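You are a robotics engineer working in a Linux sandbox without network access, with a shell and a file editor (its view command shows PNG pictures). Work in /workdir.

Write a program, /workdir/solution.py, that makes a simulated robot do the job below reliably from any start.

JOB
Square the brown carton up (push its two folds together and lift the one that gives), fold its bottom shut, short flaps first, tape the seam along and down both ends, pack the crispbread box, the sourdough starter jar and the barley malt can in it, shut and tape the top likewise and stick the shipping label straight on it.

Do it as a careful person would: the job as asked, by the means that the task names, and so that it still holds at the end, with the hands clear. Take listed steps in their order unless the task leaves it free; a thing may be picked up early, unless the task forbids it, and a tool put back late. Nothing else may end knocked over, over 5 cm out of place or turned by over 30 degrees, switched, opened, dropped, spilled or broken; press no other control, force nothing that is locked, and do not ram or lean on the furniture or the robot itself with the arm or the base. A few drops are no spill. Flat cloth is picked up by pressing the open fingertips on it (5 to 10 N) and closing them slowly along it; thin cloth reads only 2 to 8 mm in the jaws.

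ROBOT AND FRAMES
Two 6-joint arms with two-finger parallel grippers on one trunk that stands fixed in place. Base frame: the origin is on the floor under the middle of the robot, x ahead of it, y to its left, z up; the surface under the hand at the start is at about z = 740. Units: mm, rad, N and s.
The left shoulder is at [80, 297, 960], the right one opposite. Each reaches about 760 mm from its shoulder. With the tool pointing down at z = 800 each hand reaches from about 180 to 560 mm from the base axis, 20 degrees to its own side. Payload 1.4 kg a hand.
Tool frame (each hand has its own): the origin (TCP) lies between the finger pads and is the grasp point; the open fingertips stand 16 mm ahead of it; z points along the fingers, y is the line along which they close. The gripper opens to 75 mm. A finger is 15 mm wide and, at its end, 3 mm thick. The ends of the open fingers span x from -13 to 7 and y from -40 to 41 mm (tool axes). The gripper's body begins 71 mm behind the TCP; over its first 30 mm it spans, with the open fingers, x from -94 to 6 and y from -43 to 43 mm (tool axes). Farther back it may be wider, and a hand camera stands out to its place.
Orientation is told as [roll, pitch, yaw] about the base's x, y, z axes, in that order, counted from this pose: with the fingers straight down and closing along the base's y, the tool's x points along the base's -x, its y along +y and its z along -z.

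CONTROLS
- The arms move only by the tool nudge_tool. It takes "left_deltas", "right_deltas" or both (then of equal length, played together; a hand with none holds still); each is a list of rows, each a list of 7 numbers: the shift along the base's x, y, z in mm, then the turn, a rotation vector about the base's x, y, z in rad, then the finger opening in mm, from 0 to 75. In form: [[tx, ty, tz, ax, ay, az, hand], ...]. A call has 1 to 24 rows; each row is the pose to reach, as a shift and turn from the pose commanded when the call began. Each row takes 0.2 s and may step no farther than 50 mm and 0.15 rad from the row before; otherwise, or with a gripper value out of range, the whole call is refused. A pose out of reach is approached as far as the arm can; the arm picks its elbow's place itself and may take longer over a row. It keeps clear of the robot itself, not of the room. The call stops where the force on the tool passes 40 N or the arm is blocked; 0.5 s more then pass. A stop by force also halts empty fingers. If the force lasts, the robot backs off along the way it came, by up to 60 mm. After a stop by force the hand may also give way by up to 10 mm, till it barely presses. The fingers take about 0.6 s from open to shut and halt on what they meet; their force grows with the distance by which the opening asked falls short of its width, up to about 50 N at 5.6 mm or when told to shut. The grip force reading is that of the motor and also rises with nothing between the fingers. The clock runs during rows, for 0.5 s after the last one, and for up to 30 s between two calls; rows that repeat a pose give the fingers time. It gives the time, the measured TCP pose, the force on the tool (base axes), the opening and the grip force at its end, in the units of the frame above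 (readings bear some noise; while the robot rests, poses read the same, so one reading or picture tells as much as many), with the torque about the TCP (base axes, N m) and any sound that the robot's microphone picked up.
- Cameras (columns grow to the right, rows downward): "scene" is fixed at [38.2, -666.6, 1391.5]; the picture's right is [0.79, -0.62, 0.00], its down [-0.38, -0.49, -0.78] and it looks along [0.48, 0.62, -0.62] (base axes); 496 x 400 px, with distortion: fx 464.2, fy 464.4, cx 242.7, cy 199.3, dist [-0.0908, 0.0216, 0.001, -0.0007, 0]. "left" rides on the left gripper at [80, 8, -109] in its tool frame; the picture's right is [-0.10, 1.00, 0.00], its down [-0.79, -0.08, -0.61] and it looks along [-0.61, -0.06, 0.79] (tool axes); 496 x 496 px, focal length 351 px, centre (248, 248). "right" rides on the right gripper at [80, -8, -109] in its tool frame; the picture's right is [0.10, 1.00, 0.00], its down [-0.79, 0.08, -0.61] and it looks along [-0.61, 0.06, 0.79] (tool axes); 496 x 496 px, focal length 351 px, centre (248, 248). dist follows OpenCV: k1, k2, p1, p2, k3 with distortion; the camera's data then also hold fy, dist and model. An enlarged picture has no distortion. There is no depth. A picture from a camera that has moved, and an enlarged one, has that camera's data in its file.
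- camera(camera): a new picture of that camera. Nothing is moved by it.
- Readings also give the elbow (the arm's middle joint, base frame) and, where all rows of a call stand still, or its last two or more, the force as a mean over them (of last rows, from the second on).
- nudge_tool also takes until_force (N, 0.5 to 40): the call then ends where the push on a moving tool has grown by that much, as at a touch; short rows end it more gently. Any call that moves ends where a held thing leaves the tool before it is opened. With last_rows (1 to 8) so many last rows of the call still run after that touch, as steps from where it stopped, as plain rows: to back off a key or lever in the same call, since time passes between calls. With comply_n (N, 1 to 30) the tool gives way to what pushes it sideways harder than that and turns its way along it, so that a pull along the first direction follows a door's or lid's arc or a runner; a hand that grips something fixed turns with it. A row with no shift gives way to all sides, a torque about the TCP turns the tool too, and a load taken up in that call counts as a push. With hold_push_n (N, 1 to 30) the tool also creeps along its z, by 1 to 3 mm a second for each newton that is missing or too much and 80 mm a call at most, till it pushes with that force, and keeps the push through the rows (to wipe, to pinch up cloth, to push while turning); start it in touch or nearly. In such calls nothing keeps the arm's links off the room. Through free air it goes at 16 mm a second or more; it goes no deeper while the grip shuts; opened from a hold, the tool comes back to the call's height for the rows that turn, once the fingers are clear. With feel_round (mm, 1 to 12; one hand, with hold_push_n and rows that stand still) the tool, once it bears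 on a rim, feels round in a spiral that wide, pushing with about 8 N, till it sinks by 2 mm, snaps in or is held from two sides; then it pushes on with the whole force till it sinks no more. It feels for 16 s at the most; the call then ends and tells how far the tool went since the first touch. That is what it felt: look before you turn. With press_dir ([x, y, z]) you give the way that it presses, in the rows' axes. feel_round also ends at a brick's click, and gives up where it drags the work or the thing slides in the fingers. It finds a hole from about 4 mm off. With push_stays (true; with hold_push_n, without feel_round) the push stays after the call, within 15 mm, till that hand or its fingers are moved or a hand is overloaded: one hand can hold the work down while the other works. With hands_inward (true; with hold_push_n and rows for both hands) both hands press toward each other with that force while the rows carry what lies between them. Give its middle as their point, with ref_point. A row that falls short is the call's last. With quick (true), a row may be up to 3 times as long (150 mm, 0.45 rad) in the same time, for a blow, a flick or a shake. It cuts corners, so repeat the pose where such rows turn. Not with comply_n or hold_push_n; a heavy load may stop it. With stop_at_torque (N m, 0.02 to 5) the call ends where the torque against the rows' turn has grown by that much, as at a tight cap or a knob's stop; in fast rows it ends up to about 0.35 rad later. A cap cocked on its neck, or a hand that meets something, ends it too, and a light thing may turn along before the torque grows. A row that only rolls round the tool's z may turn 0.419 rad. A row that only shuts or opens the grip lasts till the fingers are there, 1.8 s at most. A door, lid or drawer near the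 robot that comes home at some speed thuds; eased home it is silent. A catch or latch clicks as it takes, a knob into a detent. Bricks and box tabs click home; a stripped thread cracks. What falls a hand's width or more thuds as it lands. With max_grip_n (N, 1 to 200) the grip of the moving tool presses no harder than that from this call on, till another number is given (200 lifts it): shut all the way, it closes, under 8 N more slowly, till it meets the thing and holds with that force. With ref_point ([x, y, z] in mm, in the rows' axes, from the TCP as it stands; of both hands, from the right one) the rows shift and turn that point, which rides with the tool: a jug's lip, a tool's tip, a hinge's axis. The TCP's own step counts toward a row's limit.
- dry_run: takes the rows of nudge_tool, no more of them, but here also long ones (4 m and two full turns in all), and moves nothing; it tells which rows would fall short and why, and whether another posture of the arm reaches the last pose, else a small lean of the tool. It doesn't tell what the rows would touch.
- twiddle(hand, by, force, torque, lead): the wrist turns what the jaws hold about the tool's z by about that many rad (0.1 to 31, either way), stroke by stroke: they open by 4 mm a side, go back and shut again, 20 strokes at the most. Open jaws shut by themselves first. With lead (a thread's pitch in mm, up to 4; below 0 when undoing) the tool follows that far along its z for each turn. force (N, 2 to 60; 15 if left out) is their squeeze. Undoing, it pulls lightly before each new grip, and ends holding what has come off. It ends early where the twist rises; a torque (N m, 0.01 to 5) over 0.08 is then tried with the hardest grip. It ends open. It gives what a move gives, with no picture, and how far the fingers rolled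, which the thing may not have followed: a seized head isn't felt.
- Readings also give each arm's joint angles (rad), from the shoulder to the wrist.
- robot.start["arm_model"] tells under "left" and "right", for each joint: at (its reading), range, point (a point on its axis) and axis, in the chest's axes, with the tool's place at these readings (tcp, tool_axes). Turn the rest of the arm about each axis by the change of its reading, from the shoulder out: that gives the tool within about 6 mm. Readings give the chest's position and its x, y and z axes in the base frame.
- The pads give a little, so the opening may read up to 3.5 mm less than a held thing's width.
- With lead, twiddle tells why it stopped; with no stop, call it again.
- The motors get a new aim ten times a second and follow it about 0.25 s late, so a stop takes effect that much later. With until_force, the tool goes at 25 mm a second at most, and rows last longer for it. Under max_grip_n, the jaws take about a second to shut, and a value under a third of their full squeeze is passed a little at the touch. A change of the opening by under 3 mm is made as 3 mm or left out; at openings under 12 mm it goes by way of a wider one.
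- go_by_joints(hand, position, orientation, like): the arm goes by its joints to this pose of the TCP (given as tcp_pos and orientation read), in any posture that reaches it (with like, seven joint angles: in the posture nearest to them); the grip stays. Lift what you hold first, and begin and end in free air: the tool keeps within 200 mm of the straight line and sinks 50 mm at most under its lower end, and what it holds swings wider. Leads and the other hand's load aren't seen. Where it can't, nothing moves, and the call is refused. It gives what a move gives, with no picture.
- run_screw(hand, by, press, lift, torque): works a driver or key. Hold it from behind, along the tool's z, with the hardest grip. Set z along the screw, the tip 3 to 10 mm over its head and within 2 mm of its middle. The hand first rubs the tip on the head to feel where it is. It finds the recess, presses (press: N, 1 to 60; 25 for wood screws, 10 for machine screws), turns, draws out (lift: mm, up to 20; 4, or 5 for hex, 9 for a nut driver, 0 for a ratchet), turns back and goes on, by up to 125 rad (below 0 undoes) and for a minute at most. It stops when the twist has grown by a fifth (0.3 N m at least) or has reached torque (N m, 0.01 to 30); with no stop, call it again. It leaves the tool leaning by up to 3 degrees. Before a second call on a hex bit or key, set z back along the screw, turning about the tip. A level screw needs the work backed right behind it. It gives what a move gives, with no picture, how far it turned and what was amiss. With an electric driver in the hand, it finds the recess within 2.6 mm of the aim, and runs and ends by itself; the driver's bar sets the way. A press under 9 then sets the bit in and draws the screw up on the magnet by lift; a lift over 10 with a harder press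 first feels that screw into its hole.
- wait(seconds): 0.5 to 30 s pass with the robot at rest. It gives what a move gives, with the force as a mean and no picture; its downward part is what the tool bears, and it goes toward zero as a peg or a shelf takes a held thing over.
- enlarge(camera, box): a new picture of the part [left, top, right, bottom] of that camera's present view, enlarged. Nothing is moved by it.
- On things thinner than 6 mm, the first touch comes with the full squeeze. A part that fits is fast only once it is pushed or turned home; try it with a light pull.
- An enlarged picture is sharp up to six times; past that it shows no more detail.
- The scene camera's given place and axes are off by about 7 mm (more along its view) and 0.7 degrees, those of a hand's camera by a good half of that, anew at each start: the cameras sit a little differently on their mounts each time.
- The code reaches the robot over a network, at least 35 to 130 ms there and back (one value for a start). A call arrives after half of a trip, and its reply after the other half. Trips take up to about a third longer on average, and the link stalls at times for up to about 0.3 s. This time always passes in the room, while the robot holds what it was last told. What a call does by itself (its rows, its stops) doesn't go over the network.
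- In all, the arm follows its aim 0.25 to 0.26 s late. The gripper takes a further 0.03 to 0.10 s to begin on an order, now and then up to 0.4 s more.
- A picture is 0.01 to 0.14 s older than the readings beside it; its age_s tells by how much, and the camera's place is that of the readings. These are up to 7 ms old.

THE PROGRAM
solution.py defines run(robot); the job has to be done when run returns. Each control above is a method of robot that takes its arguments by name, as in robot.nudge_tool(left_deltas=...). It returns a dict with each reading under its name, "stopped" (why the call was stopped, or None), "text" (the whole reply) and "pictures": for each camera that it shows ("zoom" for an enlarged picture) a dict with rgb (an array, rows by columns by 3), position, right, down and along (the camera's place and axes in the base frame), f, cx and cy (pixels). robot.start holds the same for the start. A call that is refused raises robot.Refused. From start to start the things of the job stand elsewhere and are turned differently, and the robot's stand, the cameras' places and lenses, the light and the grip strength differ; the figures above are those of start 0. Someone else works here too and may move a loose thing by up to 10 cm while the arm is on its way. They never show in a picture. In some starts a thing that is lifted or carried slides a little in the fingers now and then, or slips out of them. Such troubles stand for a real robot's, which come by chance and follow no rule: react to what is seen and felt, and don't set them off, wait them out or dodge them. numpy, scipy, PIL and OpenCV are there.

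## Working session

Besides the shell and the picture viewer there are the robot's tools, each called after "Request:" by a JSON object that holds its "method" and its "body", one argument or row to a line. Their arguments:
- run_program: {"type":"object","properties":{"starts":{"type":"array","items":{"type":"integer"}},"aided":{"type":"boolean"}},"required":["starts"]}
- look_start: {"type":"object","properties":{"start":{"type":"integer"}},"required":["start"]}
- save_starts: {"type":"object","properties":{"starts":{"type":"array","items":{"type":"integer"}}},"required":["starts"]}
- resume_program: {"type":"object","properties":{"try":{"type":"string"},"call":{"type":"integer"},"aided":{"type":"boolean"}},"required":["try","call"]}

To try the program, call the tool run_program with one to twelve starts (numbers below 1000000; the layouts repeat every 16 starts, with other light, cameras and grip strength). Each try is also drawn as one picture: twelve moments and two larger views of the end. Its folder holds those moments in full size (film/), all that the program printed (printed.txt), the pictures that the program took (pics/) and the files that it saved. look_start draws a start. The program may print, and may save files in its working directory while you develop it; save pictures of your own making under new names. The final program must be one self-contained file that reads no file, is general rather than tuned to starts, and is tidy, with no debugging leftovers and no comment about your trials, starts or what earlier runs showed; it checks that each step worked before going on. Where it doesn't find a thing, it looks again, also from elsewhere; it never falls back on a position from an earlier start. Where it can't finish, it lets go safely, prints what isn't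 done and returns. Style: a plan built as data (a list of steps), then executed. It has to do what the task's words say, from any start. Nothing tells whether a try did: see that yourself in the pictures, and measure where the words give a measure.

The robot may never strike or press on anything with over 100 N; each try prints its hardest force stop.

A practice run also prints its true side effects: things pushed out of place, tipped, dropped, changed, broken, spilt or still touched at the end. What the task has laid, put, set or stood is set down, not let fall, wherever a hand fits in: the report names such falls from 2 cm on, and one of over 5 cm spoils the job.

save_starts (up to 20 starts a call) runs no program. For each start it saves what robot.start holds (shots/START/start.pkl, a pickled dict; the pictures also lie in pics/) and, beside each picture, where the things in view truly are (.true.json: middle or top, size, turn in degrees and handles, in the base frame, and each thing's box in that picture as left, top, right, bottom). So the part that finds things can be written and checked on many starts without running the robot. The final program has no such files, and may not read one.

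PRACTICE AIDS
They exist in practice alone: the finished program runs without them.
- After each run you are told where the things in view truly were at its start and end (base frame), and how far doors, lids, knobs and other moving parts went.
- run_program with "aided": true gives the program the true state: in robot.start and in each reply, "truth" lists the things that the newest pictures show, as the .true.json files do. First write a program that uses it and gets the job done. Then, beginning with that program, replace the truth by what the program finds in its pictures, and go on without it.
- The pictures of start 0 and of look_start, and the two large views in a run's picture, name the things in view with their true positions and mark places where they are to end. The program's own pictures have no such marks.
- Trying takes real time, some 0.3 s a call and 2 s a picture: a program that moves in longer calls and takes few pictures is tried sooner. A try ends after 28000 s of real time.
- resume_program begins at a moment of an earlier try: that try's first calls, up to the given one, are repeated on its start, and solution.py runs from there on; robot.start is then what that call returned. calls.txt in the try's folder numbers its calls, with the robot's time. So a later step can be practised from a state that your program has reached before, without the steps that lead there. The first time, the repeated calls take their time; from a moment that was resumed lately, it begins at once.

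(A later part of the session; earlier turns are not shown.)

```bash
cd /workdir; cat src/40_things.py src/50_bench.py
```

```text
# ---------------------------------------------------------------- the things

class Thing:
    """A rigid thing on the table: coloured convex parts and the box that bounds it, in its own axes."""

    least_match = 0.45
    plane = np.eye(3)

    def __init__(self, name, shapes, low, high, period, balls=(), weight=0.0, squeeze=20, handle=None):
        self.name, self.shapes, self.low, self.high = name, shapes, vec(*low), vec(*high)
        self.period, self.round_one = period, period == 0
        self.balls, self.weight, self.squeeze = np.array(balls, float), weight, squeeze
        self.grip_y, self.width = handle or (0.0, 2 * self.high[1])
        self.girth = 2 * float(np.sum(self.high[:2] - self.low[:2]))
        self.spread = vec(30, 30, 0.01 if self.round_one else 15)
        self.pose = Pose((0, 0, TABLE - self.low[2]))

    def moved(self, pose):
        twin = object.__new__(type(self))
        twin.__dict__.update(self.__dict__, pose=pose)
        return twin

    def varied(self, values):
        return self.moved(self.pose.turned(self.plane[:, 2], values[2]).shifted(self.plane[:, :2] @ values[:2]))

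    def between(self, tool):
        """The thing, given in tool axes, as it may lie between the jaws of a tool with that pose."""
        twin = self.moved(tool * self.pose)
        twin.plane, twin.spread, twin.least_match = tool.R[:, [2, 0, 1]], vec(12, 12, 8), 0.25
        return twin

    def parts(self):
        return [(kind, self.pose(corners)) for kind, corners in self.shapes]

    def block(self):
        return block(self.pose, self.low, self.high)

    def blocks(self):
        return [self.block()]

    def footprint(self):
        """Points round the box that bounds it, just above the table."""
        pose, half = self.block()
        corners = pose(CORNERS * half)
        return np.array([level(a + share * (b - a), TABLE + 5) for a, b in itertools.combinations(corners, 2)
                         for share in (0, 0.25, 0.5, 0.75, 1)])


JAR = Thing('sourdough starter jar', [('green', drum_corners((0, 0), 27, 24, 36))],
            (-27, -27, -36), (27, 27, 36), 0, [(0, 0, z, 29) for z in (-12, 14)], 1.5)
CAN = Thing('barley malt can', [('red', drum_corners((0, 0), 26, -33, 33)), ('blank', drum_corners((0, 0), 28, 33, 41))],
            (-26, -26, -35), (26, 26, 35), 0, [(0, 0, z, 28) for z in (-12, 14)], 1.5)
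CRISPBREAD = Thing('crispbread box', [('blue', box_corners((-55, -24, -33), (55, 24, 33)))],
                   (-55, -24, -33), (55, 24, 33), 180, [(x, 0, z, 28) for x in (-33, 0, 33) for z in (-11, 13)], 1.0)
GOODS = (CRISPBREAD, JAR, CAN)

# The tape gun's axes: x toward its nose, y toward its blade, z up as it lies.
HANDLE_Y, ROLLER = -18.3, vec(140, -49, 0)
GUN = Thing('tape gun', [('red', box_corners((-153, HANDLE_Y - 10, -16), (-27, HANDLE_Y + 10, 16))),
                         ('orange', drum_corners((36, 10), 52.5, -24, 24)),
                         ('orange', prism_corners([(83, 33), (84, 34), (131, -57), (130, -58)], -24, 24)),
                         ('orange', drum_corners(ROLLER[:2], 12.5, -24, 24)),
                         ('blank', prism_corners([(-41, 21), (-41, -33), (128, -52), (140, -28), (-10, 23)], -29, -25))],
            (-153, -62, -29), (153, 63, 29), 360,
            [(x, HANDLE_Y, 0, 19) for x in range(-137, -20, 28)] + [(36, 10, 0, 57), (95, -25, 0, 30), (132, -40, 0, 27)],
            4.4, 200, (HANDLE_Y, 20.0))

# The feeder's x points from the label's free end to its far end; the label's middle is its origin.
FEEDER = Thing('label feeder', [('dark', box_corners((-22, -59, -75), (84, 59, -1))),
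                                ('pale', box_corners((-26, -38, -0.1), (57, 38, 0))),
                                ('blank', box_corners((-60, -42, -3), (-22, 42, 1)))], (-57, -60, -75), (85, 60, 1), 360)

LONG, WIDE, CARD, FLAP = 220.0, 150.0, 3.5, 75.0
LONG_WALL, SHORT_WALL = 50.7, 47.0
BOTTOM, TOP = 0, 1


class Carton(Thing):
    """Axes: x along the long walls, y from the bottom to the top. Walls 0 and 2 are long, 1 and 3 short.

    `fold` is the angle between the walls, `flaps[end, wall]` how far each flap is folded in.
    """

    def __init__(self):
        self.name, self.girth, self.period, self.round_one = 'carton', 1100.0, 360, False
        self.pose, self.fold, self.flaps = Pose(), 2.0, np.zeros((2, 4))
        self.loose, self.spread = [], vec(30, 30, 10, 0.01)

    def posed(self, pose=None, fold=None):
        """The carton so placed, resting on the table."""
        twin = self.moved(self.pose if pose is None else pose)
        twin.fold, twin.flaps = self.fold if fold is None else fold, self.flaps.copy()
        twin.pose = twin.pose.shifted((TABLE - twin.pose(twin.slabs())[..., 2].min()) * Z)
        return twin

    def doubting(self, fold=0.01, flaps=(), by=15.0):
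        """The carton with its fold and these flaps to be measured too."""
        twin = self.moved(self.pose)
        twin.loose, twin.spread = list(flaps), vec(30, 30, 10, fold, *[by] * len(flaps))
        return twin

    def varied(self, values):
        twin = self.posed(super().varied(values).pose, self.fold + values[3])
        for flap, change in zip(self.loose, values[4:]):
            twin.flaps[flap] += change
        return twin

    def creases(self):
        slope = WIDE / 2 * vec(cos(self.fold), 0, sin(self.fold))
        return np.array([a * LONG / 2 * X + b * slope for a, b in ((-1, -1), (1, -1), (1, 1), (-1, 1))])

    def slabs(self):
        """Corners of the four walls, each followed by its bottom flap and its top flap."""
        creases, slabs, shares = self.creases(), [], (CORNERS + 1) / 2
        for wall in range(4):
            start, span = creases[wall], creases[(wall + 1) % 4] - creases[wall]
            along, half = unit(span), SHORT_WALL if wall % 2 else LONG_WALL
            out = vec(along[2], 0, -along[0])
            slabs.append(start - half * Y + shares @ [span, 2 * half * Y, CARD * out])
            for end, up in ((BOTTOM, -Y), (TOP, Y)):
                c, s = cos(self.flaps[end, wall]), sin(self.flaps[end, wall])
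                face = c * out + s * up
                slabs.append(start + 3 * along + half * up + CARD / 2 * (out - face)
                             + shares @ [span - 6 * along, FLAP * (c * up - s * out), CARD * face])
        return np.array(slabs)

    def hinge(self, end, wall):
        """The middle of a flap's hinge; x points into the carton and z along the open flap."""
        start, finish = self.creases()[[wall, (wall + 1) % 4]]
        along, up = unit(finish - start), Y if end == TOP else -Y
        inward = vec(-along[2], 0, along[0])
        return self.pose * Pose((start + finish - CARD * inward) / 2 + (SHORT_WALL if wall % 2 else LONG_WALL) * up,
                                np.column_stack([inward, np.cross(up, inward), up]))

    def facing(self, direction, walls=range(4)):
        """The wall whose outside looks most nearly that way."""
        return min(walls, key=lambda wall: self.hinge(TOP, wall).R[:, 0] @ direction)

    @property
    def upper_end(self):
        return TOP if self.pose.R[2, 1] > 0 else BOTTOM

    def lid(self):
        """The middle of the shut upper end; x points along the seam toward the robot."""
        return lying(*(self.pose.p + (LONG_WALL + CARD / 2) * Z), 180 + wrap(self.pose.yaw, 180))

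    def floor(self):
        """The middle of the floor inside; x points along the long walls away from the robot."""
        return lying(*level(self.pose.p, TABLE + 2 * CARD + 1), wrap(self.pose.yaw, 180))

    def parts(self):
        return [('card', corners) for corners in self.pose(self.slabs())]

    def block(self):
        corners = self.slabs().reshape(-1, 3)
        return block(self.pose, corners.min(0), corners.max(0))

    def blocks(self):
        """One block for each wall and flap."""
        parts = []
        for corners in self.pose(self.slabs()):
            sides = corners[[4, 2, 1]] - corners[0]
            sizes = np.linalg.norm(sides, axis=1)
            parts.append((Pose(corners.mean(0), sides.T / sizes), sizes / 2))
        return parts


# ---------------------------------------------------------------- the work bench

LOOKOUT = {hand: Pose((330, 290 * SIDE[hand], 1035), down(-3 * SIDE[hand], 20)) for hand in HANDS}
# Postures (x, y, z, yaw, lean, side, as for the left hand) from which the cameras show the arms' errors.
POSTURES = ((400, 150, 1020, -25, 16, 0), (430, 140, 900, -85, 5, 0), (440, 170, 930, 20, 5, -40),
            (330, 110, 880, -35, 35, 0), (470, 150, 900, -110, -5, 25))


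def mirrored(x, y, z, yaw, lean, side):
    return {hand: Pose((x, y * s, z), down(yaw * s, lean, side * s)) for hand, s in SIDE.items()}


def still(stage):
    """The stage without its forces."""
    return {hand: Way(way.pose, way.gap, pace=way.pace) for hand, way in stage.items()}


class Bench:
    """What is known of the table and the things on it, with the means to look at them and to get about."""

    def __init__(self, robot):
        self.arms = Arms(robot)
        self.eyes = Eyes(self.arms)
        self.things = {}
        self.edge = self.ends = self.site = self.flat_site = self.gun_home = None
        self.held = {}
        self.packed = {}

    @property
    def carton(self):
        return self.things['carton']

    def put(self, thing):
        self.things[thing.name] = thing
        return thing

    def hold(self, hand, thing, pose):
        """The hand has the thing at about that pose in tool axes, centred and squared by the jaws."""
        self.things.pop(thing.name, None)
        if not thing.round_one:
            across = pose.R[:, 1] * np.sign(pose.R[1, 1])
            pose = Pose(R=from_rotvec(np.cross(across, Y))) * pose
        pose = pose.shifted(-pose(thing.grip_y * Y)[1] * Y)
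        middle = pose(20 * X if thing.name == GUN.name else 0 * X)
        if hand not in self.held:
            self.arms.goal[hand] = Way(self.arms.aim(hand), None, -thing.weight * Z, middle)
        self.held[hand] = thing.moved(pose)
        self.arms.load[hand] = Load(thing.weight, middle, np.column_stack([pose(thing.balls[:, :3]), thing.balls[:, 3]]))

    def release(self, hand, pose=None):
        thing, way, load = self.held.pop(hand), self.arms.goal[hand], self.arms.load[hand]
        self.arms.goal[hand] = Way(way.pose, None, way.force + load.weight * Z, load.middle)
        self.arms.load[hand] = Load()
        if pose is not None:
            self.put(thing.moved(pose))

    def look_in_hand(self, hand, cameras):
        """Measures how the held thing lies between the jaws."""
        thing = self.held[hand]
        if abs(self.arms.opening(hand) + 1.5 - thing.width) > 7:
            self.release(hand, self.arms.pose(hand) * thing.pose)
            raise Trouble(f'the {thing.name} has left the fingers')
        tool = self.arms.pose(hand)
        views = self.views(thing.between(tool), cameras)
        guesses = [thing.moved(Pose(R=turn(Y, angle)) * thing.pose).between(tool) for angle in (0, -10, 10)]
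        fits = [self.eyes.fit(guess, views, (16, 12, 8, 5, 3, 2), learn=False) for guess in guesses]
        found = max(filter(None, fits), key=lambda fit: fit.match, default=None)
        if found:
            self.hold(hand, thing, tool.inv() * found.pose)
        return self.held[hand]

    def lift(self, hand, height):
        self.arms.run({hand: Way(self.arms.aim(hand).shifted(height * Z), pace=8, rest=1)})

    def blocks(self, without=()):
        """The table, what stands beside and behind it, and the things on it."""
        if self.ends is None:
            room = (((150, -900, 0), (1200, 900, 830)), ((0, 450, 0), (1200, 900, 2000)),
                    ((0, -900, 0), (1200, -450, 920)), ((620, -900, 0), (1200, 900, 1200)))
            return [block(Pose(), *corners) for corners in room]
        right, left = self.ends
        room = (((self.edge - 10, -900, 0), (1200, 900, TABLE - 10)), ((0, left + 110, 0), (1200, 1200, 2000)),
                ((0, -1200, 0), (1200, right - 100, 910)))
        leaflet = block(Pose((max(630, self.edge + 370), 0, TABLE), turn(Y, 26)), (0, -270, -100), (300, 380, 320))
        return [block(Pose(), *corners) for corners in room] + [leaflet] + \
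            [part for name, thing in self.things.items() if name not in without for part in thing.blocks()]

    def ease(self, stages, without=()):
        """The least free distance (mm) that these stages leave, a joint near its end counting as little."""
        router, in_joints, in_room = Router(self.arms, self.blocks(without)), 60.0, 60.0
        for stage in stages:
            joints = {hand: joints_for(hand, way.pose) for hand, way in stage.items()}
            for hand, (q, room) in joints.items():
                other = joints[OTHER[hand]][0] if len(joints) == 2 else None
                in_joints = min(in_joints, 150 * room - 5)
                if room > 0:
                    in_room = min(in_room, router.clearance(hand, q, other, stage[hand].gap))
        return float(min(in_joints, in_room, in_joints + in_room - 15))

    def go(self, targets, pace=45.0):
        """Brings hands through free air to their targets, each a pose or a Way. Fingers shut first and open last."""
        arms = self.arms
        arms.regain()
        ways = {hand: target if isinstance(target, Way) else Way(target) for hand, target in targets.items()}
        for idle in set(HANDS) - set(ways) - set(self.held):
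            joints = {hand: joints_for(hand, ways.get(hand, arms.goal[hand]).pose)[0] for hand in HANDS}
            if not arms.goal[idle].force.any() and Router(arms, []).between(joints) < 22:
                ways[idle] = Way(HOME[idle])
        arms.trim.update({hand: np.zeros(6) for hand in ways})
        shutting = {hand: Way(arms.aim(hand), way.gap, rest=2) for hand, way in ways.items()
                    if way.gap is not None and way.gap < arms.gap[hand] - 3}
        if shutting:
            arms.run(shutting, letting_go=True)
        stages = Router(arms, self.blocks()).stages({hand: way.pose for hand, way in ways.items()}, pace)
        arms.run(*stages, {hand: Way(way.pose, way.gap, rest=1) for hand, way in ways.items()})

    def watching(self, hands, point, distance):
        """A free stage in which the hands' cameras have a point well in view."""
        def choices(hand):
            for rise, swing in itertools.product((50, 40, 62), (20, 0, 40, -20, -40)):
                yaw = bearing(point - FOOT[hand]) - swing * SIDE[hand]
                R = down(yaw, 70 - rise)
                eye = point + distance * (sin(rise) * Z - cos(rise) * heading(yaw))
                yield Way(Pose(eye - R @ vec(80, 0, -109), R), 75)

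        best = [sorted(choices(hand), key=lambda way: -min(30.0, self.ease([{hand: way}])))[:6] for hand in hands]
        return max((dict(zip(hands, ways)) for ways in itertools.product(*best)),
                   key=lambda stage: min(30.0, self.ease([stage])))

    def views(self, thing, hands):
        views = [self.eyes.hand_view(hand) for hand in hands]
        return views + [self.eyes.scene_view(thing.pose.p, 150 + thing.girth / 2.5)]

    def find(self, thing, views):
        """The thing wherever on the table these views show it, or None."""
        taken = [other.block() for name, other in self.things.items() if name != thing.name]
        taken.append(block(Pose(), (0, -900, 0), ((self.edge or 300) + 10, 900, 1000)))
        turns = [0] if thing.round_one else np.arange(0, thing.period, 8)
        best = None
        for guess in self.eyes.patches(thing, views, taken):
            guess = self.eyes.search(guess, views[:7], min(100.0, thing.girth / 7), turns, 9)
            found = self.eyes.fit(guess, views, (20, 14, 10, 7, 5, 3, 2), learn=False)
            if found and (best is None or found.match > best.match):
                best = found
            if best and best.match > 0.65:
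                break
        return best

    def measure(self, thing, views):
        """The thing where it was expected or near there, or None."""
        found = self.eyes.fit(thing, views, learn=False)
        if found is None or found.match < 0.65:
            turns = [0] if thing.round_one else np.arange(-40, 41, 8)
            other = self.eyes.fit(self.eyes.search(thing, views, 126, turns, 9), views, learn=False)
            if other and (found is None or other.match > found.match + 0.05):
                found = other
        return found and self.eyes.fit(found, views, (3, 2))

    def look(self, thing, hands=HANDS):
        """Measures a thing from where the hands are; if that fails, they look again from elsewhere."""
        found = self.measure(thing, self.views(thing, hands))
        free = [hand for hand in HANDS if hand not in self.held]
        for poses in (LOOKOUT, mirrored(*POSTURES[0]), HOME):
            if found is None:
                self.go({hand: Way(poses[hand], 75) for hand in free})
                views = [self.eyes.hand_view(hand) for hand in free] + [self.eyes.scene_view(vec(480, 0, TABLE), 1100)]
                found = self.measure(thing, views) or self.find(thing, views)
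        if found is None:
            raise Trouble(f'the {thing.name} is not to be seen')
        return self.put(found)

    def inspect(self, carton=None):
        """The free hands stand back and measure the carton."""
        carton = carton or self.carton
        self.put(carton)
        free = [hand for hand in HANDS if hand not in self.held]
        self.go(self.watching(free, carton.pose.p, 330))
        return self.look(carton, free)


def calibrate(bench, views):
    """Finds the flat carton, and from it the errors of the arms and cameras."""
    arms, eyes, reaches = bench.arms, bench.eyes, (35, 25, 18, 12, 8, 5, 3, 2, 2)
    slots = np.array([(-35, side * y, 4.5) for side in (1, -1) for y in range(60, 120, 5)])
    for guess in list(eyes.patches(Carton().posed(), views[:5], [])):
        arms.errors, arms.doubt = first_errors()
        carton = eyes.fit(eyes.search(guess, views[2:5], 96, np.arange(0, 180, 6), 12), views, reaches)
        if carton and carton.match > 0.65:
            poses = [carton.pose.turned(Z, angle) for angle in (0, 180)]
            carton = carton.posed(min(poses, key=lambda pose: np.nanmean(eyes.shade(views, pose(slots), 'light'))))
            arms.errors, arms.doubt = first_errors()
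            return eyes.fit(carton, views, reaches) or carton
    raise Trouble('the flat carton is not to be seen')


def survey(bench):
    """Finds everything on the table, and the errors of the arms and cameras."""
    eyes, views = bench.eyes, []
    bench.things, bench.ends = {}, None
    for poses in (LOOKOUT, HOME, *[mirrored(*posture) for posture in POSTURES]):
        bench.go({hand: Way(pose, 75) for hand, pose in poses.items()})
        views += [eyes.hand_view(hand) for hand in HANDS]
        if poses is HOME:
            views.append(eyes.scene_view(vec(480, 0, TABLE), 1100))
    bench.go(HOME)
    bench.put(calibrate(bench, views))
    lines = np.array([[(x, y, TABLE) for y in range(-400, 400, 10)] for x in range(170, 420, 5)])
    light = np.array([eyes.shade([view], lines, 'light') for view in views])
    steps = np.nanmean(np.abs(light[:, 2:] - light[:, :-2]).clip(0, 0.1), (0, 2))
    bench.edge = float(lines[1 + np.nanargmax(steps), 0, 0])
    for thing in (GUN, FEEDER, *GOODS):
        found = bench.find(thing, views)
        if found is None:
            raise Trouble(f'the {thing.name} is not to be seen')
        views.append(eyes.scene_view(found.pose.p, 150 + thing.girth / 4))
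        bench.put(eyes.fit(found, views, (5, 3, 2)) or found)
    sides = np.concatenate([thing.footprint()[:, 1] for thing in bench.things.values()])
    bench.ends = sides.min(), sides.max()
    bench.site = vec(max(450.0, bench.edge + 95), 0, TABLE)
    bench.gun_home = bench.things[GUN.name].pose
```

```bash
cd /workdir; cat src/70_carton.py; cat dev/tail.py | head -170
```

```text
# ---------------------------------------------------------------- squaring the carton up

def leaning(hand, point, yaw, side, lean=8):
    """Tool axes that lean forward as far as it takes to reach a point with the fingertips."""
    while lean < 45 and joints_for(hand, placed(point, down(yaw, lean, side)))[1] < 0.25:
        lean += 4
    return down(yaw, lean, side)


def lies_ready(carton, site):
    return abs(wrap(carton.pose.yaw + 90)) < 7 and norm((carton.pose.p - site)[:2]) < 18


def flat_shift(carton, site):
    """Stages in which two fingertips take the flat carton by opposite edges toward the site, and its track."""
    askew = wrap(carton.pose.yaw + 90)
    if abs(askew) <= 45:
        across, angle = -185 * X, -askew
    else:
        across = max((125.6 * Y, -125.6 * Y, 185 * X, -185 * X), key=lambda v: (carton.pose.R @ unit(v))[1])
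        slant = wrap(bearing(carton.pose.R @ across) - 90)
        angle = float(np.clip(math.copysign(36, askew) - askew, -54 - slant, 54 - slant))
    toward_robot = np.cross(Z, unit(across)) * np.clip(carton.pose.p[0] - 440, 0, 38)
    there = Pose(level(site, carton.pose.p[2]), carton.pose.R)
    poses = [carton.pose, carton.pose.toward(there, 0.5), there] + [there.turned(Z, angle * k / 4) for k in range(1, 5)]

    def stage(pose, out, height, force, pace):
        ways = {}
        for hand, s in SIDE.items():
            inward = -s * pose.R @ unit(across)
            point = level(pose(s * across + toward_robot) - (2.5 + out) * inward, TABLE + 2 + height)
            R = leaning(hand, point, 0.6 * wrap(bearing(pose.R @ across) - 90), -12 * s)
            ways[hand] = Way(placed(point, R), 0, force * inward, pace=pace)
        return ways

    return [stage(poses[0], 14, 50, 0, 30), stage(poses[0], 14, 12, 0, 15), stage(poses[0], 12, 0, 0, 5),
            *[stage(pose, 0, 0, 5, 5 if pose is poses[0] else 9) for pose in poses],
            stage(poses[-1], 10, 2, 0, 5), stage(poses[-1], 16, 60, 0, 15)], [carton.moved(pose) for pose in poses]


def approach(bench, plan, name='carton'):
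    """Brings the hands to the first stage of a plan made for a thing, and makes sure that it is still there."""
    for _ in range(4):
        thing = bench.things[name]
        stages = plan(thing)
        bench.go(stages[0])
        if bench.look(thing, [hand for hand in stages[0] if hand not in bench.held]).pose.gap_to(thing.pose)[0] < 10:
            return plan(bench.things[name])
    raise Trouble(f'the {name} does not stay put')


def lay_ready(bench):
    """Slides the flat carton to the site, with a fold toward each hand."""
    for _ in range(6):
        if lies_ready(bench.inspect(), bench.flat_site):
            return
        stages = approach(bench, lambda carton: flat_shift(carton, bench.flat_site)[0])
        bench.arms.run(*stages[:2])
        bench.arms.settle(*HANDS)
        bench.arms.run(*stages[2:])
        bench.put(flat_shift(bench.carton, bench.flat_site)[1][-1])
    raise Trouble('the flat carton does not come round')


HOOK_GAP = 40.0
LOWER_TIP, UPPER_TIP = TIP - HOOK_GAP / 2 * Y, TIP + HOOK_GAP / 2 * Y


def squaring(carton, height=9.5):
    """Stages: the left fingertips stop one fold, the right ones push the other at that height, lift it and bend it over."""
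    along, middle = heading(carton.pose.yaw), level(carton.pose.p, TABLE)
    axes = {'left': down(carton.pose.yaw + 90, 8, -30), 'right': down(carton.pose.yaw + 90, 8, 30)}

    def stop(out, above, force=0.0, pace=5):
        push = force * along - (1.5 * Z if force else 0)
        return Way(placed(middle - (186 + out) * along + above * Z, axes['left']), 0, push, pace=pace)

    def prise(out, above, force=0.0, pace=4, rest=0):
        point = middle + (185 + out) * along + (height + above) * Z
        return Way(placed(point, axes['right'], LOWER_TIP), HOOK_GAP, -force * along, LOWER_TIP, pace, rest)

    def bend(fold, push=0.0, seat=0.0, above=0.0, pace=6, rest=0):
        wall = cos(fold) * along + sin(fold) * Z
        point = middle + 38 * along + WIDE * wall + (CARD + 2 + above) * Z
        return Way(placed(point, axes['right'], LOWER_TIP), HOOK_GAP, -push * along - seat * wall, LOWER_TIP, pace, rest)

    stages = [{'left': stop(10, 50), 'right': prise(16, 40)}, {'left': stop(8, 14, pace=15), 'right': prise(14, 10, pace=15)},
              {'left': stop(7, 7), 'right': prise(10, 0, rest=1)}, {'left': stop(2, 2), 'right': prise(3, 0)},
              {'left': stop(0, 2, 6), 'right': prise(0, 0, 6, rest=2)},
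              {'left': stop(0, 2, 22), 'right': prise(0, 0, 22, rest=1)},
              {'left': stop(0, 2, 22), 'right': prise(-4, 25, 22, 3)},
              {'left': stop(0, 2, 18), 'right': prise(-11, 48, 18, 4, rest=1)}]
    stages += [{'left': stop(0, 2, push + seat * cos(fold)), 'right': bend(fold, push, seat)}
               for fold, push, seat in ((35, 6, 7), (48, 5, 6), (60, 4.5, 6), (75, 4, 6), (90, 4, 6), (102, 4, 7))]
    stages += [{'left': stop(25, 20, pace=10)}, {'left': stop(70, 90, pace=30)}, {'left': stop(90, 170, pace=30)}]
    stages += [{'right': bend(fold, 5.5, 7, rest=3 * (fold > 135))} for fold in (114, 126, 137)]
    stages += [{'right': bend(fold, 0.5, 3, pace=5)} for fold in (125, 112, 100, 88)]
    stages += [{'right': bend(87, above=above, pace=pace)} for above, pace in ((10, 4), (50, 20))]
    return stages


def square_up(bench):
    arms, height = bench.arms, 9.5

    def span():
        return norm(arms.tip('left') - arms.pose('right')(LOWER_TIP))

    for _ in range(5):
        stages = approach(bench, lambda carton: squaring(carton, height))
        flat = bench.carton
        arms.run(*stages[1:3])
        arms.settle('right')
        arms.run(*stages[3:5])
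        if span() < 362:
            height -= 2
        else:
            arms.run(stages[5])
            pushed = span()
            arms.run(*stages[6:8])
            if span() < pushed - 2:
                break
            height += 1.5
        arms.run(*stages[4:2:-1], stages[1])
    else:
        raise Trouble('the carton does not open')
    arms.run(*stages[8:])
    tube = bench.inspect(flat.posed(flat.pose.shifted(-WIDE / 2 * flat.pose.R[:, 0]), 90).doubting(fold=15))
    if abs(tube.fold - 90) > 10:
        raise Trouble('the carton is not square')


# ---------------------------------------------------------------- turning it over and round

SEAM = 32.0


def tumbling(carton, axis, angle, offset, goal):
    """Stages that tip the carton over by that angle, away from the robot, and the carton after them.

    Closed fingertips press the two walls across `axis`, at `offset` along the carton's y, and it swings between them.
    """
    half, depth = (LONG / 2 + CARD, WIDE / 2 + CARD) if axis[0] else (WIDE / 2 + CARD, LONG / 2 + CARD)
    across = 90 + wrap(bearing(carton.pose.R @ axis) - 90, 180)
    landed = carton.posed(Pose(goal, carton.pose.turned(heading(across), angle).turned(Z, 90 - across).R))
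    start, end = carton.pose(offset * Y), landed.pose(offset * Y)
    pivot = level(end - depth * X, TABLE)
    high = TABLE + norm(end - pivot) + 20

    def stage(point, line, lean, squeeze=0.0, weight=0.0, out=0.0, pace=12):
        return {hand: Way(placed(point + s * (half + out) * heading(line), down(line - 90, lean, -35 * s)), 0,
                          -s * squeeze * heading(line) - weight * Z, pace=pace) for hand, s in SIDE.items()}

    def arc(tilt):
        return pivot + turn(Y, -tilt) @ (end - pivot)

    stages = [stage(start + 15 * Z, across, 42, out=32), stage(start, across, 42, out=12), stage(start, across, 42, 5, pace=4)]
    if angle == 90:
        stages += [stage(start + 50 * Z, across, 30, 5), stage(level(start, high), across, 8, 5)]
    else:
        stages += [stage(level(start, high), across, 42, 5), stage(level(arc(25), high), 90, 42, 5)]
    stages += [stage(level(arc(25), high), 90, -6, squeeze) for squeeze in (5, 3.5)]
    stages += [stage(arc(tilt) + tilt / 4 * Z, 90, -6, 4.5, 1.5 * (tilt == 0), pace=6) for tilt in (25, 16, 8, 0)]
    return stages + [stage(end, 90, -6, out=8, pace=4), stage(end + 5 * Z, 90, -6, out=35)], landed


def tumble(bench, axis, angle, offset):
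    """Tips the carton over in the air and sets it down on the table."""
    goal = level(vec(max(455.0, bench.edge + (100 if axis[0] else 135)), 0), TABLE)
    stages = approach(bench, lambda carton: tumbling(carton, axis, angle, offset, goal)[0])
    bench.arms.run(*stages[1:])
    bench.inspect(tumbling(bench.carton, axis, angle, offset, goal)[1].doubting(fold=5))


def swivelling(carton, goal, hand, wall, shift, yaw, lean):
    """Stages in which a hand takes a standing long flap by its edge and slides the carton to the goal pose."""
    hinge = carton.hinge(carton.upper_end, wall)
    grip = Pose(hinge((0, shift, FLAP - 12)), down(bearing(hinge.R[:, 1]) + yaw, lean))
    poses = [carton.pose.toward(goal, share) * carton.pose.inv() * grip for share in (0.25, 0.5, 0.75, 1)]
    ways = [Way(backed_off(grip), 50), Way(grip, 50, pace=12, rest=1), Way(grip, 0, rest=3)]
    ways += [Way(pose.shifted(2 * Z), 0, pace=12) for pose in poses]
    return [{hand: way} for way in ways + [Way(poses[-1], 0, rest=1), Way(poses[-1], 50, rest=2), Way(backed_off(poses[-1]), 50)]]


def swivel(bench, seam):
    """Brings the standing carton to the site, with its long walls on the bearing `seam`."""
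    arms = bench.arms

    def goal(carton):
        return Pose(level(bench.site + 40 * cos(seam) * Y, carton.pose.p[2]),
                    turn(Z, wrap(seam - carton.pose.yaw, 180)) @ carton.pose.R)

    for _ in range(4):
        carton = bench.carton
        shift, angle = carton.pose.gap_to(goal(carton))
        if shift < 20 and angle < 0.09:
            return
        hand, *hold = max(itertools.product(HANDS, (0, 2), (-70, -35, 0, 35, 70), (0, 180), (15, 28, 42)), key=lambda choice: min(
            40.0, bench.ease(swivelling(carton, goal(carton), *choice), ['carton'])) - 0.03 * abs(choice[2]))
        bench.go({OTHER[hand]: HOME[OTHER[hand]]})
        stages = approach(bench, lambda carton: swivelling(carton, goal(carton), hand, *hold))
        arms.run(*stages[1:], letting_go=True, max_grip_n=25)
        bench.inspect(bench.carton.moved(goal(bench.carton)).doubting(fold=5))
    raise Trouble('the carton does not come round')


# ================================================================ DEV ONLY
import pickle, sys, time, glob, os, traceback
np.set_printoptions(precision=1, suppress=True, linewidth=170)
sys.modules.setdefault(__name__, sys.modules.get(__name__) or type(sys)(__name__))
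class Dev:
    n = 0; truth = {}; seen = set(); log = []; t0 = time.time(); arms = None
def f1(v): return '[' + ' '.join('%.1f' % x for x in np.ravel(v)) + ']'
def note(r):
    Dev.seen = set()
    for t in r.get('truth') or []:
        k = t['name'].replace('brown carton ', ''); Dev.truth[k] = t; Dev.seen.add(k)
_call = Arms.call
def call(self, control, **kw):
    Dev.arms = self
    r = _call(self, control, **kw); Dev.n += 1; note(r)
    for l in r['text'].split('\n'):
        if control not in ('camera', 'enlarge') and l.strip() and not l.startswith(('clock', 'left_', 'right_', 'chest', 'right joints allow', 'left joints allow', 'truth', 'stops so')): print(f'  [{Dev.n}] >>', l[:170])
    return r
Arms.call = call
_rows = Arms.rows_for
def rows_for(self, steps):
    for h in HANDS:
        rooms = [joints_for(h, s[h].pose) for s in steps if h in s]
        if rooms and min(r for _, r in rooms) < 0.0: q, r = min(rooms, key=lambda a: a[1]); print(f'  !! {h} room {r:.2f} q', ' '.join('%.2f' % x for x in q))
    return _rows(self, steps)
Arms.rows_for = rows_for
class Pick(pickle.Pickler):
    def reducer_override(self, o):
        return NotImplemented
    def persistent_id(self, o):
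        if isinstance(o, type) and o.__name__ in globals() and globals()[o.__name__] is o and o.__module__ == __name__: return o.__name__
        if Dev.arms is not None and o is Dev.arms.robot: return 'ROBOT'
class Unpick(pickle.Unpickler):
    def persistent_load(self, k): return Dev.robot if k == 'ROBOT' else globals()[k]
def dump(o, path):
    with open(path, 'wb') as f: Pick(f).dump(o)
def undump(path):
    return Unpick(open(path, 'rb')).load()
def view_state(self):
    d = dict(self.__dict__); d['maps'] = {}; d['rgb'] = np.round(self.rgb - 4).clip(0, 255).astype(np.uint8); return d
def view_set(self, d):
    self.__dict__.update(d); self.rgb = self.rgb.astype(np.float32) + 4
View.__getstate__ = view_state; View.__setstate__ = view_set
def show(tag='', hands=HANDS):
    a = Dev.arms
    for h in hands:
        m = a.pose(h); g = a.aim(h)
        print(f"[{Dev.n}] {tag} {h[0]} tip={f1(m(TIP))} e={f1(m.p - g.p)} eR={f1(np.degrees(rotvec(m.R @ g.R.T)))} F={f1(a.force(h))} gap={a.opening(h)}")
def true_carton():
    t = Dev.truth; k = [k for k in ('back wall', 'left wall', 'right wall') if k in Dev.seen]
    if not k: return None
    ey = -unit(t[k[0]]['axis']); ex = None
    for f, sg in (('back bottom flap', 1), ('front bottom flap', -1), ('back top flap', -1), ('front top flap', 1)):
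        if f in Dev.seen: ex = sg * unit(t[f]['axis'])
    if ex is None: return None
    ex = unit(ex - ey * (ex @ ey)); R = np.column_stack([ex, ey, np.cross(ex, ey)])
    a = t[k[0]]['now'] if k[0] != 'back wall' else 180 - t[k[0]]['now']
    off = {'back wall': vec(75 * cos(a), 0, 75 * sin(a) + 1.75), 'left wall': vec(-110 - 1.75 * sin(a), 0, 1.75 * cos(a)), 'right wall': vec(110 + 1.75 * sin(a), 0, -1.75 * cos(a))}[k[0]]
    return Pose(vec(*t[k[0]]['centre']) - R @ off, R), a
def box(tag=''):
    t = Dev.truth; T = true_carton()
    s = ' '.join(f"{''.join(w[0] for w in k.split())}={t[k]['now']:.0f}{'' if k in Dev.seen else '?'}" for k in sorted(t) if 'now' in t[k] and 'flap' in k and abs(t[k]['now']) > 3)
    print(f"[{Dev.n}] {tag} true", (f"{f1(T[0].p)} ex{(T[0].R[:,0]*100).round().astype(int)} ey{(T[0].R[:,1]*100).round().astype(int)} yaw {T[0].yaw:.1f} fold {T[1]:.0f}" if T else '-'), s)
def true_of(name):
    for k, t in Dev.truth.items():
        if name in k and 'goal' not in k and 'centre' in t: return f"{t['centre']} y{t.get('yaw')} t{t.get('tilt')}{'' if k in Dev.seen else '(old)'}"
def draw(thing, views, errors):
    out = []
    for v in views:
        im = np.ascontiguousarray((v.rgb - 4).clip(0, 255).astype(np.uint8)); e = v.eye(errors)
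        for th in (thing if isinstance(thing, list) else [thing]):
            o = Outline(v, e, th.parts(), 4.0)
            for p in o.uv:
                if 0 <= p[0] < im.shape[1] and 0 <= p[1] < im.shape[0]: cv2.circle(im, (int(p[0]), int(p[1])), 1, (0, 255, 0), -1)
        s = 496 / max(im.shape[:2]); im = cv2.resize(im, None, fx=s, fy=s); c = np.zeros((496, 496, 3), np.uint8); c[:im.shape[0], :im.shape[1]] = im[:496, :496]; out.append(c)
    return out
def sheet(ims, path='/workdir/tmp/a.png', cols=4, scale=1.0):
    cols = min(cols, len(ims)); ims = ims + [0 * ims[0]] * (-len(ims) % cols)
    W = np.vstack([np.hstack(ims[i:i + cols]) for i in range(0, len(ims), cols)])
    cv2.imwrite(path, cv2.resize(W, None, fx=scale, fy=scale, interpolation=cv2.INTER_AREA)[:, :, ::-1])
def begin(robot):
    sys.stdout = open('log.txt', 'w', buffering=1); Dev.robot = robot; Dev.t0 = time.time(); note(robot.start)
Dev.split = False; Dev.sheets = True; Dev.mock = False
def truth_line(th):
    if th.name == 'carton':
        T = true_carton(); s = f"carton {f1(th.pose.p)} yaw {th.pose.yaw:.1f} fold {th.fold:.0f} flaps {th.flaps.round().astype(int).tolist()}"
        if T: s += f" | err {f1(th.pose.p - T[0].p)} {np.degrees(th.pose.gap_to(T[0])[1]):.1f}deg fold {T[1]:.0f} " + ' '.join(f"{''.join(w[0] for w in k.split()[:2])}={t['now']:.0f}{'' if k in Dev.seen else '?'}" for k, t in sorted(Dev.truth.items()) if 'now' in t and 'flap' in k and abs(t['now']) > 3)
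        return s
    k = {'tape gun': 'red tape gun', 'label feeder': 'shipping label'}.get(th.name, th.name); t = Dev.truth.get(k)
    return f"{th.name} {f1(th.pose.p)} yaw {th.pose.yaw:.1f}" + (f" | err {f1(th.pose.p - t['centre'])} yaw {t.get('yaw')} tilt {t.get('tilt')}{'' if k in Dev.seen else ' (old)'}" if t else '')
_measure = Bench.measure
def measure(self, thing, views, *a, **k):
    r = _measure(self, thing, views, *a, **k)
    print(f'[{Dev.n}] see', (truth_line(r) + f' m={r.match:.2f} moved {r.pose.gap_to(thing.pose)[0]:.0f}') if r else f'{thing.name} NOT FOUND; expected ' + truth_line(thing))
    if Dev.sheets: sheet(draw(r or thing, views, self.arms.errors), f'see{Dev.n:03d}.jpg', scale=0.8)
    return r
Bench.measure = measure
_lih = Bench.look_in_hand
def look_in_hand(self, hand, cameras):
    before = self.held[hand].pose; fit = self.eyes.fit; got = []
    def spy(thing, views, *a, **k): r = fit(thing, views, *a, **k); got.append((r, thing, views)); return r
    self.eyes.fit = spy
    try: r = _lih(self, hand, cameras)
    finally: del self.eyes.fit
    w = r.moved(self.arms.pose(hand) * r.pose); ms = [round(g[0].match, 2) if g[0] else 0 for g in got]; got = got[int(np.argmax(ms))]; print('   fits', ms)
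    print(f'[{Dev.n}] in {hand}', truth_line(w), 'my tilt %.1f' % np.degrees(np.arccos(w.pose.R[2, 2])), 'grip at', f1(r.pose.inv().p), 'change', f1(r.pose.p - before.p), f1(np.degrees(rotvec(r.pose.R @ before.R.T))), 'm=%.2f doubt %s' % (got[0].match, f1(got[0].doubt)) if got[0] else 'NOT FOUND', 'gap', self.arms.opening(hand))
    if Dev.sheets: sheet(draw(w, got[2], self.arms.errors), f'see{Dev.n:03d}.jpg', scale=0.8)
    return r
Bench.look_in_hand = look_in_hand
_run = Arms.run
def run_stages(self, *stages, **k):
    contact = any(norm(w.force) > 0 for s in stages for w in s.values())
    if Dev.split and contact and len(stages) > 1:
        for s in stages: _run(self, s, **k); show('', list(s)); box(true_of('tape gun') if 'left' in s and self.load['left'].weight > 4 else '')
    else:
        try: _run(self, *stages, **k)
        finally:
            if not Dev.mock and (contact or Dev.split or len(stages) < 4): show('', [h for h in HANDS if any(h in s for s in stages)])
Arms.run = run_stages
def refresh(bench):
    for proto in (GUN, FEEDER, *GOODS):
        for th in [*bench.things.values(), *bench.held.values(), *bench.packed.values()]:
            if th.name == proto.name: th.__dict__.update(proto.__dict__, pose=th.pose)
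def dev_plan(robot, resume=None, stop=99, plan=None):
    begin(robot); first = 0
    if resume:
        first = resume[1]; bench, Dev.n, Dev.truth = undump(glob.glob(f'/workdir/runs/{resume[0]}*/step{first}.pkl')[0]); Dev.arms = bench.arms
        refresh(bench)
    else: bench = Bench(robot); Dev.arms = bench.arms
    plan = plan or PLAN
    for k in range(first, min(stop, len(plan)) + 1):
        bench.arms.reply = {a: b for a, b in bench.arms.reply.items() if a != 'pictures'}
        dump((bench, Dev.n, Dev.truth), f'step{k}.pkl')
        print(f"== step {k} after call {Dev.n} clock {bench.arms.reply['clock']} real {time.time() - Dev.t0:.0f}", plan[k][0] if k < len(plan) else 'END')
        if k == min(stop, len(plan)): break
        try: plan[k][1](bench, **plan[k][2])
        except Exception: print(traceback.format_exc()[-900:]); break
        if k == 0:
            print('edge', bench.edge, 'ends', f1(bench.ends))
            for th in bench.things.values(): print('  ', truth_line(th), 'm=%.2f' % th.match)
    return bench
def tell(b):
    for g in GOODS:
        t = Dev.truth.get(g.name); print('   ', g.name, f1(b.carton.floor().inv()(vec(*t['centre']))), true_of(g.name))
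    box()
    sheet(sum([draw(b.carton, [b.eyes.hand_view(h)], b.arms.errors) for h in HANDS], []) + draw(b.carton, [b.eyes.scene_view(b.carton.pose.p, 400)], b.arms.errors), f'see{Dev.n:03d}.jpg', scale=0.8)
TELL = ('tell', tell, {}); SPLIT = ('split', lambda b: setattr(Dev, 'split', True), {}); UNSPLIT = ('unsplit', lambda b: setattr(Dev, 'split', False), {})
def go_on(robot, run, k, steps): return dev_plan(robot, resume=(run, k), plan=[TELL] * k + list(steps))
def snap(b, cam, point, width, name):
    """an enlarged picture round a point"""
    a = b.arms
    if cam == 'scene': v = b.eyes.scene_view(point, width)
    else:
        v = b.eyes.hand_view(cam)
        if width:
            uv, d = v.pixels(v.eye(a.errors), point); s = min(496, v.focal * width / float(d)); c = np.clip(uv - s / 2, 0, 496 - s)
            v = View(a, cam, a.call('enlarge', camera=cam, box=[int(k) for k in (*c, *(c + s))])['pictures']['zoom'], b.eyes.whites)
    cv2.imwrite(f'snap{Dev.n:03d}_{name}.png', (v.rgb - 4).clip(0, 255).astype(np.uint8)[:, :, ::-1]); return v
def lab(tag=''):
    t = Dev.truth['shipping label']; print(f'[{Dev.n}] {tag} label', {k: v for k, v in t.items() if k not in ('name', 'box')}, 'shipping label' in Dev.seen, 'feeder', true_of('label feeder'), Dev.arms.heard); Dev.arms.heard = ''
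```

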